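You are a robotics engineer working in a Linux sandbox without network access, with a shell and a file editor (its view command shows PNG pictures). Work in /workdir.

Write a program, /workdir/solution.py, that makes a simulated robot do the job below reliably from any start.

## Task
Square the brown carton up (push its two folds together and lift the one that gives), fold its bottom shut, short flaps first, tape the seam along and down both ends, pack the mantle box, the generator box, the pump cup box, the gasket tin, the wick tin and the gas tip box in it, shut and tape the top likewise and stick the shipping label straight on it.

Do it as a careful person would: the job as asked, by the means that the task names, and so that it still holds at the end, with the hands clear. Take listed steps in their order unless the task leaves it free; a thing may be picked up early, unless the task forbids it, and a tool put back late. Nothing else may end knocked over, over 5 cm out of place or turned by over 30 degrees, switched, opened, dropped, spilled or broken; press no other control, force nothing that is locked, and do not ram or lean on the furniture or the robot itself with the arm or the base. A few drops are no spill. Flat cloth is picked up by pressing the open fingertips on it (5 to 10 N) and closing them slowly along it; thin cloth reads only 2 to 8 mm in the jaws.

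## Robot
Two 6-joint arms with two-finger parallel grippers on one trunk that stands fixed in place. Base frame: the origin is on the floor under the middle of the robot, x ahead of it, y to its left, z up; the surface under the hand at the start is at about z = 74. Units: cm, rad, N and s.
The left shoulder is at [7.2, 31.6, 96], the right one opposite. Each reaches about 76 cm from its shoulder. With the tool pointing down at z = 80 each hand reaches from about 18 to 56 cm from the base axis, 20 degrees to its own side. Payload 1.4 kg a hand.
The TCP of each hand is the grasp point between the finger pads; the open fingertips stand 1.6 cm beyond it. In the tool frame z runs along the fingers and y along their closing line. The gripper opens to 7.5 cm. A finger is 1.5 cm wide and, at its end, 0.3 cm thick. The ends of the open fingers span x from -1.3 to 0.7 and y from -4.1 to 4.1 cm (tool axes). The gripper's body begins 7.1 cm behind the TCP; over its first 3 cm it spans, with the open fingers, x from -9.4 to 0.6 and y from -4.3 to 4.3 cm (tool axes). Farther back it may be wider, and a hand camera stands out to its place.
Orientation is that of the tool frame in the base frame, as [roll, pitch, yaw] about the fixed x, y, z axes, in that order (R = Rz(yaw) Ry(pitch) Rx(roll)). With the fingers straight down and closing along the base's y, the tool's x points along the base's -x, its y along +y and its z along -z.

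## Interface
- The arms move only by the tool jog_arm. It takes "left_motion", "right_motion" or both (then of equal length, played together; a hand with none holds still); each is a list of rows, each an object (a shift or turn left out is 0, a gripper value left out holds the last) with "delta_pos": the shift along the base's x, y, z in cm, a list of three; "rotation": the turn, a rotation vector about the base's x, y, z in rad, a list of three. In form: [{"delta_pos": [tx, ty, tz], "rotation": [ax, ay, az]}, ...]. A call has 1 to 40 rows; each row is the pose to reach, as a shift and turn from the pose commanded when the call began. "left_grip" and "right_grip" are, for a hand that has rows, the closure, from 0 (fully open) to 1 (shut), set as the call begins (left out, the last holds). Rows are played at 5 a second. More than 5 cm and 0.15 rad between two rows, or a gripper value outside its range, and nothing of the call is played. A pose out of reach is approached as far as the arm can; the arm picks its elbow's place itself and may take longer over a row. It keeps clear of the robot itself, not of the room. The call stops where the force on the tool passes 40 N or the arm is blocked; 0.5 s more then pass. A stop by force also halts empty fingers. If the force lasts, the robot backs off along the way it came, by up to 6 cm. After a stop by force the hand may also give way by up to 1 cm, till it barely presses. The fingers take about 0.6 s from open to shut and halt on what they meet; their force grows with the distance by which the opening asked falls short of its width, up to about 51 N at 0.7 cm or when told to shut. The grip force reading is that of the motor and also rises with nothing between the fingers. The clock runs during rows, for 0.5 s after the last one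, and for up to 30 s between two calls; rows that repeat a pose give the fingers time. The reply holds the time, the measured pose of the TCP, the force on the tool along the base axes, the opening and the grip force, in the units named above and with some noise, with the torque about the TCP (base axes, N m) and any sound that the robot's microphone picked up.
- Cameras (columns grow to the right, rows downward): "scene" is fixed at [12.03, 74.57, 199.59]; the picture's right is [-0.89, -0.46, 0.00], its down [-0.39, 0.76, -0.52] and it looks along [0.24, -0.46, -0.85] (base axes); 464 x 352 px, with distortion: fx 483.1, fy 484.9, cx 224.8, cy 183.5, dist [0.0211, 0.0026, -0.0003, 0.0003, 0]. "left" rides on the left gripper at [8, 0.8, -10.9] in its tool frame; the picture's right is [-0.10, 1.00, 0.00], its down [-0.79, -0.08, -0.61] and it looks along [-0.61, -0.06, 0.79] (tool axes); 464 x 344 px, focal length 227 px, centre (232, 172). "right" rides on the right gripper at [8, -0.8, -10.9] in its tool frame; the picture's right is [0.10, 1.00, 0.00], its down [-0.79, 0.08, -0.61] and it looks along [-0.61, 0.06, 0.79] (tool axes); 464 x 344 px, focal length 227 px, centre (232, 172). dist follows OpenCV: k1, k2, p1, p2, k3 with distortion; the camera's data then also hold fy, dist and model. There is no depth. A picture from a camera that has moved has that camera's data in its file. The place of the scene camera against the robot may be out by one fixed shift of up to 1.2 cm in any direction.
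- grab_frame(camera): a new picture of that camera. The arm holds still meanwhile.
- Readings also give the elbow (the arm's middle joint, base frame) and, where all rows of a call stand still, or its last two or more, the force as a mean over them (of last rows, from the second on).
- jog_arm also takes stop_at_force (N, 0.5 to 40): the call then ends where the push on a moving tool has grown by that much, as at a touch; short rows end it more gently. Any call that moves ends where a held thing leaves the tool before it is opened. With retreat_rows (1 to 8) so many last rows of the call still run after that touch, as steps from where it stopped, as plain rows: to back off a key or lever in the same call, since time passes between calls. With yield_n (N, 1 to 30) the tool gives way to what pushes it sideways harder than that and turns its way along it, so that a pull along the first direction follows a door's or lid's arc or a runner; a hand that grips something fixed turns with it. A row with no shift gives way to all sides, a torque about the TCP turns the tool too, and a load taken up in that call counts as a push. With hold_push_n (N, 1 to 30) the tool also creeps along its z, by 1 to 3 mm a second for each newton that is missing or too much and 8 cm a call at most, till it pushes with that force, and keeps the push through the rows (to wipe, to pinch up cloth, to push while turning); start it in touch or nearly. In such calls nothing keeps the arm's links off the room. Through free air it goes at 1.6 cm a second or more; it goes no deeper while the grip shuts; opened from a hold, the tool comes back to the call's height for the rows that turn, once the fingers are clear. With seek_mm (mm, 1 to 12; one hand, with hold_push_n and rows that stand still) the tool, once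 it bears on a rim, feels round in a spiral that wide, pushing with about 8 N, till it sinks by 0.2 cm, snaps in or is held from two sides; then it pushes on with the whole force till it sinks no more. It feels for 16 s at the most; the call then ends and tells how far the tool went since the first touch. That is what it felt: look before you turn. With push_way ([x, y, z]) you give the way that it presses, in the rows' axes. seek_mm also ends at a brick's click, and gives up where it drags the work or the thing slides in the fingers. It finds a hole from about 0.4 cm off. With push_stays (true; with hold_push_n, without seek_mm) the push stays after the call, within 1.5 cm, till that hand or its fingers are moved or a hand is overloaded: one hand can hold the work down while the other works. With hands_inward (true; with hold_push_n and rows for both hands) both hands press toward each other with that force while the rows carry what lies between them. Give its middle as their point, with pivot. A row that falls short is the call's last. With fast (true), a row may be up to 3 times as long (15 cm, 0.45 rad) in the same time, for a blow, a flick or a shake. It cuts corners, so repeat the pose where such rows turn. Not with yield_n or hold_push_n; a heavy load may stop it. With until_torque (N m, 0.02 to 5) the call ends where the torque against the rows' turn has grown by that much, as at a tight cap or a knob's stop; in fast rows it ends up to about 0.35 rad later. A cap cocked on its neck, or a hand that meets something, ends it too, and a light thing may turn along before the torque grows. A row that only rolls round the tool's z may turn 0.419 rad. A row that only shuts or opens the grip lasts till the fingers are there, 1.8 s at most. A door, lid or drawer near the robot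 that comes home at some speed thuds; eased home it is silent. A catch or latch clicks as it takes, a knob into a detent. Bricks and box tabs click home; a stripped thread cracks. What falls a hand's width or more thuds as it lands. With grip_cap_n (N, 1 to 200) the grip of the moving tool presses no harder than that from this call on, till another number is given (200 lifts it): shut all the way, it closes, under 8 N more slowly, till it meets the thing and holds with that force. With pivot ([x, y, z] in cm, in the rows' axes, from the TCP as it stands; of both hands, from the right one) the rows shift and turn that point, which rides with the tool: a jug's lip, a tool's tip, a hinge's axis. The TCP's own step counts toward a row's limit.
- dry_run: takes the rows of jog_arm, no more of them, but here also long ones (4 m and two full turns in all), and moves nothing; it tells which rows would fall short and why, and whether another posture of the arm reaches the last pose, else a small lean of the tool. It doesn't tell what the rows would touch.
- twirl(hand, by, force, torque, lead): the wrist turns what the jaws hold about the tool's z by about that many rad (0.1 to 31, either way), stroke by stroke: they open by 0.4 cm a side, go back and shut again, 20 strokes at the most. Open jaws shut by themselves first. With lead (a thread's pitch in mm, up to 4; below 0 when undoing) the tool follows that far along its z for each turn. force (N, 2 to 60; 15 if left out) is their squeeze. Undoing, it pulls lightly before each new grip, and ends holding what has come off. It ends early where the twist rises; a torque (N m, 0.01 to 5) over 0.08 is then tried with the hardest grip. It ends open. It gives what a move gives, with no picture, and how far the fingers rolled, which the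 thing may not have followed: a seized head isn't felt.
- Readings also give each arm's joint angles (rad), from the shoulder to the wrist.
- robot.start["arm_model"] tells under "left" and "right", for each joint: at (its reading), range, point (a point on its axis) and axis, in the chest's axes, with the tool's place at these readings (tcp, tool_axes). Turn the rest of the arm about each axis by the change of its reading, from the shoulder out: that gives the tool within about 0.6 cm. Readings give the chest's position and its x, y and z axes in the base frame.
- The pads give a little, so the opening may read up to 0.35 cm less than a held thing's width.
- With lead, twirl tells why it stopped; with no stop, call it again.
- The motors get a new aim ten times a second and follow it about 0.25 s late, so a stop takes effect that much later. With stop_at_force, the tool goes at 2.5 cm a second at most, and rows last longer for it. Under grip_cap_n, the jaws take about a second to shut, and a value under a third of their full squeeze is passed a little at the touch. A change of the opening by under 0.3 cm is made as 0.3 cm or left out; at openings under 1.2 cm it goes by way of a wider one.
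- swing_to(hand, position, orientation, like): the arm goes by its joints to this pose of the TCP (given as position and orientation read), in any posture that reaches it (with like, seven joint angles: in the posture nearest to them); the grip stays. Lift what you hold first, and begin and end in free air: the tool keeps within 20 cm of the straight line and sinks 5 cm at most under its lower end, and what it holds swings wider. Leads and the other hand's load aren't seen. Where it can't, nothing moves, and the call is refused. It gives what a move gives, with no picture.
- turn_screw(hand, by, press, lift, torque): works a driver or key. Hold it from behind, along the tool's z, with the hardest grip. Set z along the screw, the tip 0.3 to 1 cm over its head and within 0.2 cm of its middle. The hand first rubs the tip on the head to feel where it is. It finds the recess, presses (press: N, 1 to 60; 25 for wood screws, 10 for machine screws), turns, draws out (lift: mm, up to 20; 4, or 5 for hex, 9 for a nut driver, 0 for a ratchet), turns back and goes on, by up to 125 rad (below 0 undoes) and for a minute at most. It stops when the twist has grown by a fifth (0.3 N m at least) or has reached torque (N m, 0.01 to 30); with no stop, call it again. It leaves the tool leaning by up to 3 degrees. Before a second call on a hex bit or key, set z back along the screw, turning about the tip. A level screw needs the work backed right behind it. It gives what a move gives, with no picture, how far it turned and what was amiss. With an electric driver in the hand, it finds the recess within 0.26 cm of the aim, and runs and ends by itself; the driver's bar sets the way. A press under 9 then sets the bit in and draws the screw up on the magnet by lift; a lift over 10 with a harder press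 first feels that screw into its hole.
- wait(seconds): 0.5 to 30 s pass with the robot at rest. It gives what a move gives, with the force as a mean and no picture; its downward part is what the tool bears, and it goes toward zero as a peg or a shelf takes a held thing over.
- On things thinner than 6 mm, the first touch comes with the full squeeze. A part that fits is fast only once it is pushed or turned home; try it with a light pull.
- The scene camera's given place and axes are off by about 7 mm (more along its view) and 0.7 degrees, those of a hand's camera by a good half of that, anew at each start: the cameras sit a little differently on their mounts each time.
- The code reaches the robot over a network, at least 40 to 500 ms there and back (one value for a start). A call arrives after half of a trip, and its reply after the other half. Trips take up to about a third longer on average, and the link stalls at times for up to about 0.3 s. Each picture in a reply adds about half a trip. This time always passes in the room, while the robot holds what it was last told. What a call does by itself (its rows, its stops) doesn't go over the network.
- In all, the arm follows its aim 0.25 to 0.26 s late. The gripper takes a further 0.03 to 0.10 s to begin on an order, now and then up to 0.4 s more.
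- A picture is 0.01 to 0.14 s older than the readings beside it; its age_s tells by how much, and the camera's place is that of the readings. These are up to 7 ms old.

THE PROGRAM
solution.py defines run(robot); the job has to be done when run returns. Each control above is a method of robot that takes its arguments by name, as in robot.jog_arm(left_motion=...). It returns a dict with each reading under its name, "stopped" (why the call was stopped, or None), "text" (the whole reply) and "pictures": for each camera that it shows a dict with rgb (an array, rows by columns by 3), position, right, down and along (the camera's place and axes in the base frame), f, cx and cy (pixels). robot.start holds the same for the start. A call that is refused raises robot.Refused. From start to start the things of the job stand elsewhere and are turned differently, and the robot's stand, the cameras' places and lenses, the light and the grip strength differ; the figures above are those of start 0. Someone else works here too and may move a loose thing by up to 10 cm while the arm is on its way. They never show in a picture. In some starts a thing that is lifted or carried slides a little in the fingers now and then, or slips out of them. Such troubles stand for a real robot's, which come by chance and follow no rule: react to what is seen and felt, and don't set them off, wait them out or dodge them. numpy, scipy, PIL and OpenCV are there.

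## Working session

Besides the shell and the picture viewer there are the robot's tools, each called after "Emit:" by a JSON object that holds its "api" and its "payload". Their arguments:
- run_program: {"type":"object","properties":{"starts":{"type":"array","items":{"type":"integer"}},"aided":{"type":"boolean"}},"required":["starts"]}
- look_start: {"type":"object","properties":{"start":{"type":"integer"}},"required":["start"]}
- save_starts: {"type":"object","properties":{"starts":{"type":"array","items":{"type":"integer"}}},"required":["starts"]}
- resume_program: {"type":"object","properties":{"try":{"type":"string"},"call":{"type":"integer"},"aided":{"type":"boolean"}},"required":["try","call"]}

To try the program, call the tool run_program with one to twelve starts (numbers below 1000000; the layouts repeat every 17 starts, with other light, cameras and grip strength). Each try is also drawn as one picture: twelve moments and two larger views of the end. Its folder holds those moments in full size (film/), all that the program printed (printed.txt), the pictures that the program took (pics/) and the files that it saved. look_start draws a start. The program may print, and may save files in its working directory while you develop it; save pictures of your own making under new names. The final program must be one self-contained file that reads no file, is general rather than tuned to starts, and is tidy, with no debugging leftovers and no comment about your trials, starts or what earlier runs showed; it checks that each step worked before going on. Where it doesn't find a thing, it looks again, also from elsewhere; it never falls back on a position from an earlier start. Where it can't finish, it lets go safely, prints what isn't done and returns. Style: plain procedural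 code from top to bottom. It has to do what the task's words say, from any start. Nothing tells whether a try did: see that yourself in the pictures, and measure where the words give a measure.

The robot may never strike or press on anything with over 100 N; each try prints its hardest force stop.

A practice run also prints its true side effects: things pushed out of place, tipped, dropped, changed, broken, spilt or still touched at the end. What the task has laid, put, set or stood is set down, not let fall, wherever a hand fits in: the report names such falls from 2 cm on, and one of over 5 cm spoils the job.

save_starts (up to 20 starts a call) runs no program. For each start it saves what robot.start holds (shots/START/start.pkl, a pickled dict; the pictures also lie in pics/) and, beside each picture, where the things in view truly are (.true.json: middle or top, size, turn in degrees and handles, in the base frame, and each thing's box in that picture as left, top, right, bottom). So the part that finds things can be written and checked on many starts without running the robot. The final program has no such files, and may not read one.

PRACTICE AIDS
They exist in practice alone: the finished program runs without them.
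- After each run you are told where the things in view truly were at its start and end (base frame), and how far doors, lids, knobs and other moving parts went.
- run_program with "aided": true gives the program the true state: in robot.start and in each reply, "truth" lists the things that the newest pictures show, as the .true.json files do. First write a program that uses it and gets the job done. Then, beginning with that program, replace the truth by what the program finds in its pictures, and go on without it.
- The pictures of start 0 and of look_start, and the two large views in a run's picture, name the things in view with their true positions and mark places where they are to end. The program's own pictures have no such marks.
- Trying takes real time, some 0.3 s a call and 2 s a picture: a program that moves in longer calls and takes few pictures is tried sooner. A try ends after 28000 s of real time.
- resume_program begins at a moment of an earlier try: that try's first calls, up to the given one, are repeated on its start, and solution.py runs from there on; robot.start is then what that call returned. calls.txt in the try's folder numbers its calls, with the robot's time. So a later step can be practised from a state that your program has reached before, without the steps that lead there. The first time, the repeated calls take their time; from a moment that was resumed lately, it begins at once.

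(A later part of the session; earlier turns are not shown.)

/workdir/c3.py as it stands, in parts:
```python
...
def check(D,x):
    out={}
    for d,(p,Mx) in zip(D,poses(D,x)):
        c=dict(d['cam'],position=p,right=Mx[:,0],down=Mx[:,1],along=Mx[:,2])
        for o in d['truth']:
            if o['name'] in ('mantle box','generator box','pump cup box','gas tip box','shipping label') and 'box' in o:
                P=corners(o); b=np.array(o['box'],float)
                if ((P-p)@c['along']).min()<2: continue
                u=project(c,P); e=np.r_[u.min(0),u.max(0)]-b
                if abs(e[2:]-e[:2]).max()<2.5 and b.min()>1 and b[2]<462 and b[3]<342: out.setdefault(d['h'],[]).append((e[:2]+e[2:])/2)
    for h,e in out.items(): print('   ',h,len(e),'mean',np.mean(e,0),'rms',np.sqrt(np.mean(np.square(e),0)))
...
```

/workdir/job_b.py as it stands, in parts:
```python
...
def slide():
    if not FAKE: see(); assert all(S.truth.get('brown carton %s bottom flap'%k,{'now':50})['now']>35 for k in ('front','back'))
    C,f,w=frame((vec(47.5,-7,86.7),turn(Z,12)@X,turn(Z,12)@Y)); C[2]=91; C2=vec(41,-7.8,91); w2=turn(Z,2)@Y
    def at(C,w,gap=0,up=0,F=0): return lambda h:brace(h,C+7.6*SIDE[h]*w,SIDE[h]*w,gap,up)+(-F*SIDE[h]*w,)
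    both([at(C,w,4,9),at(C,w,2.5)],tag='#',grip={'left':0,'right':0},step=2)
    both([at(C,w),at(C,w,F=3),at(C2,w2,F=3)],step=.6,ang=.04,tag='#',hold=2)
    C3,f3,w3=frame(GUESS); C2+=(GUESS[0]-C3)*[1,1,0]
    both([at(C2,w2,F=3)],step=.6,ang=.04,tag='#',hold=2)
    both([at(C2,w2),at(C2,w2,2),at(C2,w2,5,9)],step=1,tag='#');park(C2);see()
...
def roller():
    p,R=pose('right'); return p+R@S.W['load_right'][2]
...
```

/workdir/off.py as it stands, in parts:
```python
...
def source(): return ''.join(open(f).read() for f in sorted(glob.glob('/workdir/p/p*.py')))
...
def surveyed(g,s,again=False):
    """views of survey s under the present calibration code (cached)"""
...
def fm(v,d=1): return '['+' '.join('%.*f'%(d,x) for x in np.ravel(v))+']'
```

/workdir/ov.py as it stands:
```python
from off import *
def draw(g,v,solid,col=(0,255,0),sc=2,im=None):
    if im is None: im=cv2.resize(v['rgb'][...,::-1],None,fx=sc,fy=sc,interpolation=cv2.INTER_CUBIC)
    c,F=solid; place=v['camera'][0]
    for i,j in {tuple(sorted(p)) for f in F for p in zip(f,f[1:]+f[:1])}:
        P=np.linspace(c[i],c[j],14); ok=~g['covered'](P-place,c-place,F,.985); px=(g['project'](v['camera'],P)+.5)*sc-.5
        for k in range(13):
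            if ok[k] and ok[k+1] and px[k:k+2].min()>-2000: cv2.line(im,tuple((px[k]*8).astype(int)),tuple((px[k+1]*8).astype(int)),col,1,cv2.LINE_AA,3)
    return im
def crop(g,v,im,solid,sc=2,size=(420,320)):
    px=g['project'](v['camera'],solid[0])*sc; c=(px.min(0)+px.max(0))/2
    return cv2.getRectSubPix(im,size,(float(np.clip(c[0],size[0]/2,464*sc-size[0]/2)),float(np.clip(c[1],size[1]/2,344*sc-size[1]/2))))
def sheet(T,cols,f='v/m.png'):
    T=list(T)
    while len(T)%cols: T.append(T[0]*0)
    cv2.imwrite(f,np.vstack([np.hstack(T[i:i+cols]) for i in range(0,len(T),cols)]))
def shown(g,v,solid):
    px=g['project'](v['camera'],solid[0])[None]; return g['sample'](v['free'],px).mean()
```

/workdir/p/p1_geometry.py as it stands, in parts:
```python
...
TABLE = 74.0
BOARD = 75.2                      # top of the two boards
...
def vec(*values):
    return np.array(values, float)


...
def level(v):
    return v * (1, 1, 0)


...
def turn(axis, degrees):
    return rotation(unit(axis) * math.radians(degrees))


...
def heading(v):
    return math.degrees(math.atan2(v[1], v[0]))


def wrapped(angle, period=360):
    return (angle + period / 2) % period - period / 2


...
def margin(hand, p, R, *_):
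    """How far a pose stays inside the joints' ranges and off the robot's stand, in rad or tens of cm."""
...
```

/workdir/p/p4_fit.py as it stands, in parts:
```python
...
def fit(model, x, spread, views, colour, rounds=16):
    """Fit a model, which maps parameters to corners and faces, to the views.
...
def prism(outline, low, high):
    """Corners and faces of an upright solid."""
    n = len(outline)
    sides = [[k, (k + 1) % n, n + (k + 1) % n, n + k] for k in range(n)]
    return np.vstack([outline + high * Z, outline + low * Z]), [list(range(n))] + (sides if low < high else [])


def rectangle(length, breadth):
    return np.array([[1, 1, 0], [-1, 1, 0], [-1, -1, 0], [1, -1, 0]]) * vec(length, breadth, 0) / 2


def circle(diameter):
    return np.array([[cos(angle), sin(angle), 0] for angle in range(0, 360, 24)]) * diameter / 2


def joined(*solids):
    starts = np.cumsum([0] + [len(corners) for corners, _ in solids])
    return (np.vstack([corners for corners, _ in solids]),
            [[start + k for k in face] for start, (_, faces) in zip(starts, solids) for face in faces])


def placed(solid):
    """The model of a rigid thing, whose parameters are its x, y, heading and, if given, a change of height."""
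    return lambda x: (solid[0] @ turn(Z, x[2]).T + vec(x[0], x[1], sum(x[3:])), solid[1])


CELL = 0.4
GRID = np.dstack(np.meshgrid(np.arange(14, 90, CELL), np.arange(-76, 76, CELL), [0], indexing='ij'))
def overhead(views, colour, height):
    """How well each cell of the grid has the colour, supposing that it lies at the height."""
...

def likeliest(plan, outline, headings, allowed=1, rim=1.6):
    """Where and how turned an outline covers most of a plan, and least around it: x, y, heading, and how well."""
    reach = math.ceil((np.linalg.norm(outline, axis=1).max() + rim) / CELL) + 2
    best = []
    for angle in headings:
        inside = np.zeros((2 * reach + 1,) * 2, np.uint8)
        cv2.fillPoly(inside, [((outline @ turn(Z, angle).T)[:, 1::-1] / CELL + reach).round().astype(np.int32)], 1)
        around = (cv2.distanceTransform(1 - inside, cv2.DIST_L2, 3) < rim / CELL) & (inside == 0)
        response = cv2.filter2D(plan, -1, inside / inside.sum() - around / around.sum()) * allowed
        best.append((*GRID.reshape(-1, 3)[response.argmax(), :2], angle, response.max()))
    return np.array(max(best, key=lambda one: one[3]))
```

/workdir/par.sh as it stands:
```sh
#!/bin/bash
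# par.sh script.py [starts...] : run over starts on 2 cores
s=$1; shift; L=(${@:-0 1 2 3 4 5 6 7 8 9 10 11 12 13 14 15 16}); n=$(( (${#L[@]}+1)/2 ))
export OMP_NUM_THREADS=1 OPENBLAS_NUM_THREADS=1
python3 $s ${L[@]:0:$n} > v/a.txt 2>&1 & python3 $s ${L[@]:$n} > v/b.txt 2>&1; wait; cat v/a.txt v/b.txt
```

View /workdir/v/m.png

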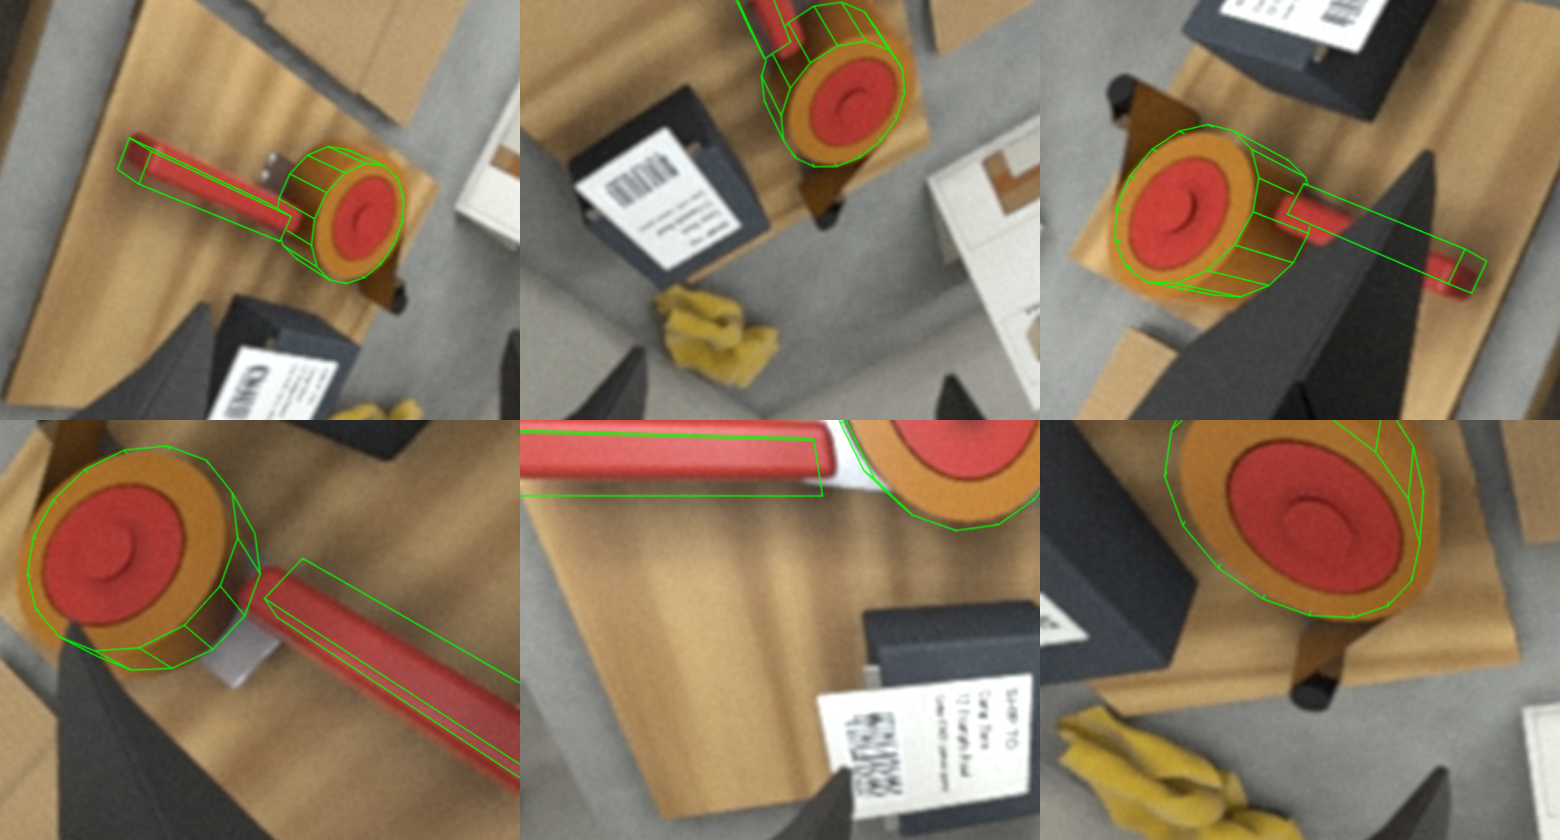

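```bash
cd /workdir && cat > t.py <<'EOF'
from ov import *
import sys
exec(source()); g=globals()
for s in map(int,sys.argv[1:]):
    V,T=surveyed(g,s); o=T['red tape gun']; H=np.array(o['handles'][0]); H[2]=0; M=turn(Z,o['yaw']); V=[v for v in V if v['hand']=='right']
    def W(S): return S[0]@M.T+H,S[1]
    a,sa=fit(lambda x:W(prism(rectangle(x[2],x[3])+vec(x[0],x[1],0),x[4]-x[5]/2,x[4]+x[5]/2)),[0,0,12,2.1,78.1,3],[.5,.5,.6,.3,.4,.5],V,'red',32)
    b,sb=fit(lambda x:W(prism(circle(x[2])+vec(x[0],x[1],0),x[3],x[3])),[12.8,2.8,7.4,80.5],[.6,.6,.5,.4],V,'red',32)
    c,sc=fit(lambda x:W(prism(circle(x[2])+vec(x[0],x[1],0),x[3],x[3])),[23.5,-3.2,2.5,80.5],[.6,.6,.3,.4],V,'black',32)
    print(s,'c',fm((o['centre']-H)@M),'handle',fm(a,2),'%.1f'%sa,'hub',fm(b,2),'%.1f'%sb,'roller',fm(c,2),'%.1f'%sc)
EOF
./par.sh t.py 0 2 3 8 9 11 13 15
```

```text
0 c [9.3 1.8 78.1] handle [0.85 -0.07 12.55 2.22 78.04 3.19] 0.7 hub [13.06 2.84 7.25 80.50] 0.9 roller [23.65 -2.99 2.26 80.35] 0.6
2 c [9.4 1.8 78.1] handle [0.71 0.21 12.85 2.11 78.11 2.61] 0.5 hub [13.06 3.00 7.23 80.31] 0.9 roller [23.56 -2.87 2.23 80.27] 0.6
3 c [9.4 1.7 78.1] handle [0.69 0.25 12.74 2.06 78.70 2.64] 0.5 hub [13.15 2.98 7.26 80.60] 0.9 roller [23.52 -2.82 1.99 80.69] 0.7
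8 c [9.4 1.7 78.1] handle [0.57 0.17 12.35 2.13 78.18 2.64] 0.6 hub [12.97 2.89 7.41 80.54] 0.8 roller [23.60 -3.11 2.30 80.32] 0.6
9 c [9.3 1.7 78.1] handle [0.73 0.02 12.67 2.12 78.45 2.35] 0.6 hub [13.08 2.75 7.23 80.49] 0.9 roller [23.62 -3.12 2.29 80.37] 0.6
11 c [9.3 1.8 78.1] handle [0.71 -0.03 12.52 2.17 78.11 3.01] 0.7 hub [13.17 2.82 7.29 80.29] 0.9 roller [23.56 -2.96 2.28 80.35] 0.7
13 c [9.4 1.6 78.1] handle [0.83 0.30 12.79 2.07 78.07 2.56] 0.5 hub [13.22 2.99 7.23 80.25] 0.8 roller [23.66 -2.88 2.19 80.15] 0.5
15 c [9.4 1.8 78.1] handle [0.72 0.23 12.36 2.24 78.19 3.01] 0.7 hub [13.03 3.03 7.24 80.46] 0.9 roller [23.50 -2.81 2.22 80.39] 0.6
```

```bash
cd /workdir && cat > p/p5_things.py <<'EOF'


# ---------------------------------------------------------------- the things of the job

ORDER = {'mantle box': ('red', 7, 5, 3), 'generator box': ('blue', 9, 2.6, 2.4), 'pump cup box': ('green', 5, 4, 2.8),
         'gasket tin': ('yellow', 5, 5, 2.4), 'wick tin': ('black', 4.2, 4.2, 3.2), 'gas tip box': ('white', 4.2, 3.6, 2.6)}
ORDER_BOARD, TOOL_BOARD, FLAT, LABEL = rectangle(21, 32), rectangle(35, 30), rectangle(25.1, 37), rectangle(11.4, 7.6)
FEEDER_TOP, GUN_MIDDLE = 82.7, 78.1

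# The gun's red handle and hub as it lies, from its roller. The flat carton's short panel lies along its +y.
GUN = joined(prism(rectangle(12.6, 2.15) + vec(-22.85, 3.08, 0), 76.7, 79.5), prism(circle(7.3) + vec(-10.5, 5.86, 0), 80.45, 80.45))
FLAT_CARTON = joined(prism(rectangle(25.1, 21.75) - 7.625 * Y, 75.2, 75.2), prism(rectangle(24.8, 14.7) + 11.15 * Y, 74.9, 74.9))


def within(centre, radius):
    return np.linalg.norm(GRID[..., :2] - centre[:2], axis=2) < radius


def inside(outline, place, margin=0):
    """The cells of the grid that a rectangle covers, with a margin."""
    return (np.abs((GRID - vec(place[0], place[1], 0)) @ turn(Z, place[2])) <= outline.max(0) + margin).all(2)


def find_item(name, views, allowed):
    colour, length, breadth, height = ORDER[name]
    outline = circle(length) if 'tin' in name else rectangle(length, breadth)
    top = BOARD + height
    guess = likeliest(overhead(views, colour, top - 0.5), outline, [0] if 'tin' in name else range(0, 180, 15), allowed)
    solid = prism(outline, top if colour == 'white' else BOARD, top)
    return fit(placed(solid), np.r_[guess[:3], 0], [0.6, 0.6, 8, 0.15], views, colour)


def find_gun(views, allowed):
    guess = likeliest(overhead(views, 'red', 80), GUN, range(-60, 61, 6), allowed)
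    return fit(placed(GUN), guess[:3], [0.8, 0.8, 3], views, 'red')


def find_label(views, allowed):
    guess = likeliest(overhead(views, 'white', FEEDER_TOP), LABEL, range(-45, 46, 9), allowed)
    return fit(placed(prism(LABEL, FEEDER_TOP, FEEDER_TOP)), np.r_[guess[:3], 0], [0.7, 0.7, 5, 0.2], views, 'white')


def find_board(outline, views, allowed, headings):
    guess = likeliest(overhead(views, 'tan', BOARD), outline, headings, allowed, rim=2.5)
    return fit(placed(prism(outline, TABLE, BOARD)), guess[:3], [1, 1, 3], views, 'tan')


def find_flat(views, allowed):
    guess = likeliest(overhead(views, 'tan', 75) * allowed, FLAT, range(-90, 90, 4), rim=2.5)
    return max((fit(placed(FLAT_CARTON), guess[:3] + (0, 0, half), [0.8, 0.8, 2.5], views, 'tan') for half in (0, 180)),
               key=lambda found: found[1])
EOF
python3 - <<'EOF'
s=open('p/p4_fit.py').read()
a=s.index('def likeliest')
s=s[:a]+'''def likeliest(plan, outline, headings, allowed=1, rim=1.6):
    """Where and how turned an outline or a solid covers most of a plan, and least around it: x, y and heading."""
    corners, faces = outline if isinstance(outline, tuple) else prism(outline, 0, 0)
    reach = math.ceil((np.linalg.norm(level(corners), axis=1).max() + rim) / CELL) + 2
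    best = []
    for angle in headings:
        inner = np.zeros((2 * reach + 1,) * 2, np.uint8)
        cells = (corners @ turn(Z, angle).T)[:, 1::-1] / CELL + reach
        for face in faces:
            cv2.fillPoly(inner, [cells[face].round().astype(np.int32)], 1)
        around = (cv2.distanceTransform(1 - inner, cv2.DIST_L2, 3) < rim / CELL) & (inner == 0)
        response = cv2.filter2D(plan, -1, inner / inner.sum() - around / around.sum(), borderType=cv2.BORDER_CONSTANT) * allowed
        best.append((*GRID.reshape(-1, 3)[response.argmax(), :2], angle, response.max()))
    return np.array(max(best, key=lambda one: one[3]))
'''
open('p/p4_fit.py','w').write(s)
EOF
cat > t.py <<'EOF'
from ov import *
import sys,time
exec(source()); g=globals()
for s in map(int,sys.argv[1:]):
    V,T=surveyed(g,s); t0=time.time(); out=[]
    def rep(n,r,c=None,yaw=0,per=180):
        if n in T:
            o=T[n]; c=o['centre'] if c is None else c
            out.append('%s %s%.0f|%.2f'%(n[:4],fm(r[0][:2]-np.array(c)[:2]),0 if 'tin' in n else wrapped(r[0][2]-o['yaw']-yaw,per),r[1]))
    R={n:find_item(n,V,GRID[...,1]>0) for n in list(ORDER)[:4]}
    ob=find_board(ORDER_BOARD,V,within(np.median([r[0] for r in R.values()],0),9),range(0,180,4))
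    R.update({n:find_item(n,V,inside(ORDER_BOARD,ob[0])) for n in list(ORDER)[4:]})
    for n,r in R.items(): rep(n,r)
    rep('order board',ob)
    gun=find_gun(V,GRID[...,1]<0); M=turn(Z,gun[0][2]); o=T['red tape gun']; rep('red tape gun',gun,o['centre']+turn(Z,o['yaw'])@vec(14.16,-4.85,0),0,360)
    lab=find_label(V,within(gun[0][:2]+(-14,-10),16)); rep('shipping label',lab,None,90)
    tb=find_board(TOOL_BOARD,V,within(lab[0][:2]+(0.5,8.5),4),lab[0][2]+np.arange(-6,7,2)); rep('packing tool board',tb,None,90)
    fl=find_flat(V,~inside(ORDER_BOARD,ob[0])&~inside(TOOL_BOARD,tb[0])&(GRID[...,1]>tb[0][1])&(GRID[...,1]<ob[0][1])); o=T['brown carton']; rep('brown carton',fl,o['centre']+turn(Z,o['yaw'])@X*7.5,90,360)
    print(s,'%.0fs'%(time.time()-t0),*out)
EOF
./par.sh t.py
```

```text
0 12s mant [-0.4 -0.2]1|0.59 gene [-0.5 -0.5]2|0.45 pump [-0.2 -0.2]1|0.58 gask [-0.4 -0.2]0|0.43 wick [-0.4 -0.2]0|0.28 gas  [-0.5 -0.3]1|0.68 orde [-0.5 -0.4]0|0.52 red  [0.2 0.2]1|0.73 ship [0.2 0.0]1|0.81 pack [-0.1 0.0]1|0.46 brow [-0.3 -0.3]1|0.45
1 12s mant [0.1 0.0]-0|0.51 gene [-0.2 -0.2]-1|0.43 pump [0.1 -0.4]-3|0.45 gask [0.0 -0.3]0|0.40 wick [-0.3 -0.5]0|0.21 gas  [-0.3 -0.4]-1|0.54 orde [-0.1 -0.2]-0|0.48 red  [-0.2 -0.1]-0|0.71 ship [-0.2 -0.0]0|0.81 pack [-0.6 -0.0]0|0.42 brow [-0.5 -0.3]0|0.46
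2 11s mant [-0.4 0.2]1|0.57 gene [-0.7 0.1]1|0.44 pump [-0.3 0.2]1|0.58 gask [-0.5 0.3]0|0.41 wick [-0.6 0.2]0|0.27 gas  [-0.7 0.2]0|0.73 orde [-0.6 0.1]0|0.55 red  [-0.0 0.3]0|0.64 ship [0.2 0.3]-0|0.76 pack [-0.2 0.4]0|0.49 brow [-0.4 0.2]1|0.47
Traceback (most recent call last):
  File "/workdir/t.py", line 18, in <module>
    fl=find_flat(V,~inside(ORDER_BOARD,ob[0])&~inside(TOOL_BOARD,tb[0])&(GRID[...,1]>tb[0][1])&(GRID[...,1]<ob[0][1])); o=T['brown carton']; rep('brown carton',fl,o['centre']+turn(Z,o['yaw'])@X*7.5,90,360)
                                                                                                                          ~^^^^^^^^^^^^^^^^
KeyError: 'brown carton'
9 11s mant [-0.1 -0.2]0|0.56 gene [-0.2 -0.3]1|0.70 pump [-0.1 -0.3]-0|0.49 gask [-0.1 -0.2]0|0.47 wick [-0.1 -0.2]0|0.28 gas  [-0.2 -0.4]-0|0.69 orde [-0.2 -0.3]0|0.57 red  [0.2 0.1]0|0.69 ship [0.0 0.2]0|0.85 pack [-0.1 0.0]1|0.47 brow [-0.0 -0.2]1|0.44
10 11s mant [-0.3 -0.1]-0|0.51 gene [-0.1 -0.2]-0|0.60 pump [-0.3 -0.1]-2|0.52 gask [-0.2 -0.1]0|0.43 wick [-0.2 -0.0]0|0.27 gas  [-0.1 -0.1]-1|0.64 orde [-0.4 -0.1]-0|0.54 red  [-0.2 -0.1]-0|0.61 ship [-0.2 0.1]-1|0.65 pack [-0.2 -0.0]1|0.44 brow [-0.5 -0.2]-0|0.46
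11 10s mant [-0.2 -0.3]0|0.59 gene [-0.4 -0.4]2|0.47 pump [-0.1 -0.3]-1|0.52 gask [-0.3 -0.2]0|0.43 wick [-0.2 -0.4]0|0.24 gas  [-0.3 -0.4]-1|0.69 orde [-0.3 -0.3]1|0.53 red  [0.1 0.0]0|0.74 ship [0.0 0.1]1|0.87 pack [-0.2 0.0]1|0.52 brow [-0.2 -0.4]-0|0.49
12 10s mant [-0.3 -0.4]-2|0.45 gene [-0.1 -0.3]-2|0.42 pump [-0.5 -0.6]87|0.25 gask [-0.1 -0.2]0|0.29 wick [-0.3 -0.4]0|0.21 gas  [-0.0 -0.1]-1|0.63 orde [-0.1 -0.1]0|0.52 red  [0.0 0.2]1|0.74 ship [0.2 0.0]1|0.78 pack [-0.5 0.1]1|0.45 brow [-0.3 -0.1]0|0.45
13 11s mant [-0.3 0.0]-0|0.53 gene [-0.4 -0.1]1|0.56 pump [-0.2 -0.0]-0|0.48 gask [-0.3 0.1]0|0.40 wick [-0.3 -0.0]0|0.26 gas  [-0.3 -0.1]-1|0.72 orde [-0.4 0.0]0|0.48 red  [0.0 0.4]0|0.61 ship [0.0 0.5]-0|0.75 pack [-0.3 0.4]0|0.50 brow [-0.4 0.1]1|0.48
Traceback (most recent call last):
  File "/workdir/t.py", line 18, in <module>
    fl=find_flat(V,~inside(ORDER_BOARD,ob[0])&~inside(TOOL_BOARD,tb[0])&(GRID[...,1]>tb[0][1])&(GRID[...,1]<ob[0][1])); o=T['brown carton']; rep('brown carton',fl,o['centre']+turn(Z,o['yaw'])@X*7.5,90,360)
                                                                                                                          ~^^^^^^^^^^^^^^^^
KeyError: 'brown carton'
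```

```bash
cd /workdir && python3 - <<'EOF'
s=open('t.py').read()
s=s.replace("o=T['brown carton']; rep('brown carton',fl,o['centre']+turn(Z,o['yaw'])@X*7.5,90,360)","o=T['brown carton inside']; rep('brown carton inside',fl,o['top']+turn(Z,o['yaw'])@vec(7.5,4.45,0),90,360)")
open('t.py','w').write(s)
EOF
./par.sh t.py 3 4 5 6 7 8 14 15 16
```

```text
3 10s mant [-0.1 0.2]0|0.53 gene [-0.1 0.2]0|0.51 pump [-0.1 0.2]2|0.53 gask [-0.1 0.2]0|0.40 wick [-0.0 0.2]0|0.25 gas  [-0.0 0.0]0|0.66 orde [-0.1 0.1]0|0.62 red  [0.2 0.3]1|0.63 ship [0.2 0.4]1|0.82 pack [0.1 0.2]0|0.61 brow [-0.0 0.1]1|0.46
4 9s mant [-0.4 -0.0]1|0.61 gene [-0.2 0.0]1|0.48 pump [-0.2 0.0]0|0.55 gask [-0.3 0.0]0|0.45 wick [-0.3 -0.1]0|0.27 gas  [-0.3 -0.2]0|0.64 orde [-0.3 0.0]1|0.57 red  [0.3 0.2]0|0.70 ship [0.4 0.2]1|0.75 pack [0.1 0.2]1|0.56 brow [0.0 0.1]1|0.47
5 9s mant [0.1 -0.2]0|0.57 gene [0.0 -0.2]0|0.52 pump [0.1 -0.1]0|0.49 gask [0.1 -0.1]0|0.45 wick [0.1 -0.2]0|0.29 gas  [-0.0 -0.3]-0|0.72 orde [-0.0 -0.2]0|0.60 red  [-0.1 -0.0]0|0.60 ship [0.1 0.2]1|0.79 pack [-0.2 0.1]-0|0.60 brow [0.1 -0.1]1|0.46
6 11s mant [-0.4 -0.2]-1|0.46 gene [-0.4 -0.1]-0|0.44 pump [-0.4 -0.2]1|0.50 gask [-0.3 -0.3]0|0.39 wick [-0.3 -0.1]0|0.27 gas  [-0.4 -0.2]0|0.53 orde [-0.4 -0.3]-1|0.55 red  [-0.0 -0.1]-0|0.64 ship [0.1 0.0]1|0.80 pack [-0.3 -0.0]1|0.52 brow [-0.4 -0.2]1|0.50
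7 10s mant [-0.1 0.1]-1|0.54 gene [-0.0 0.1]-0|0.67 pump [-0.0 0.1]1|0.48 gask [-0.0 0.1]0|0.42 wick [-0.1 0.2]0|0.26 gas  [-0.1 0.1]1|0.69 orde [-0.1 0.1]-0|0.56 red  [0.1 0.0]-0|0.70 ship [0.2 0.2]-0|0.82 pack [-0.2 0.1]0|0.56 brow [-0.4 0.0]1|0.49
8 9s mant [-0.0 -0.0]-0|0.57 gene [0.0 0.1]-1|0.53 pump [0.0 0.1]-2|0.50 gask [0.0 -0.1]0|0.36 wick [-0.1 -0.1]0|0.25 gas  [-0.2 -0.2]0|0.65 orde [-0.1 0.0]-1|0.63 red  [-0.1 0.2]-0|0.64 ship [-0.2 0.3]0|0.80 pack [-0.2 0.3]-0|0.56 brow [0.0 0.0]0|0.46
14 10s mant [-0.6 -0.4]-0|0.52 gene [-0.3 -0.3]0|0.48 pump [-0.6 -0.3]1|0.41 gask [-0.3 -0.4]0|0.40 wick [-0.5 -0.4]0|0.26 gas  [-0.3 -0.3]-0|0.62 orde [-0.5 -0.3]0|0.59 red  [-0.2 -0.0]-1|0.70 ship [-0.1 0.3]0|0.86 pack [-0.4 0.1]0|0.51 brow [-0.4 -0.3]0|0.50
15 10s mant [-0.3 -0.1]1|0.59 gene [-0.3 -0.2]1|0.45 pump [-0.2 -0.1]1|0.58 gask [-0.2 -0.0]0|0.41 wick [-0.3 -0.1]0|0.27 gas  [-0.3 -0.1]-1|0.77 orde [-0.3 -0.0]1|0.61 red  [0.0 0.3]0|0.75 ship [0.1 0.4]1|0.84 pack [-0.1 0.4]0|0.51 brow [-0.2 0.0]1|0.52
16 10s mant [-0.1 -0.2]0|0.53 gene [0.0 -0.2]0|0.52 pump [-0.8 -0.0]-89|0.26 gask [0.0 -0.1]0|0.50 wick [-0.1 0.0]0|0.25 gas  [0.2 -0.1]-85|0.33 orde [-0.2 -0.0]-0|0.54 red  [-0.1 0.3]1|0.58 ship [-0.0 0.4]1|0.79 pack [-0.4 0.4]0|0.52 brow [-0.2 0.2]0|0.43
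```

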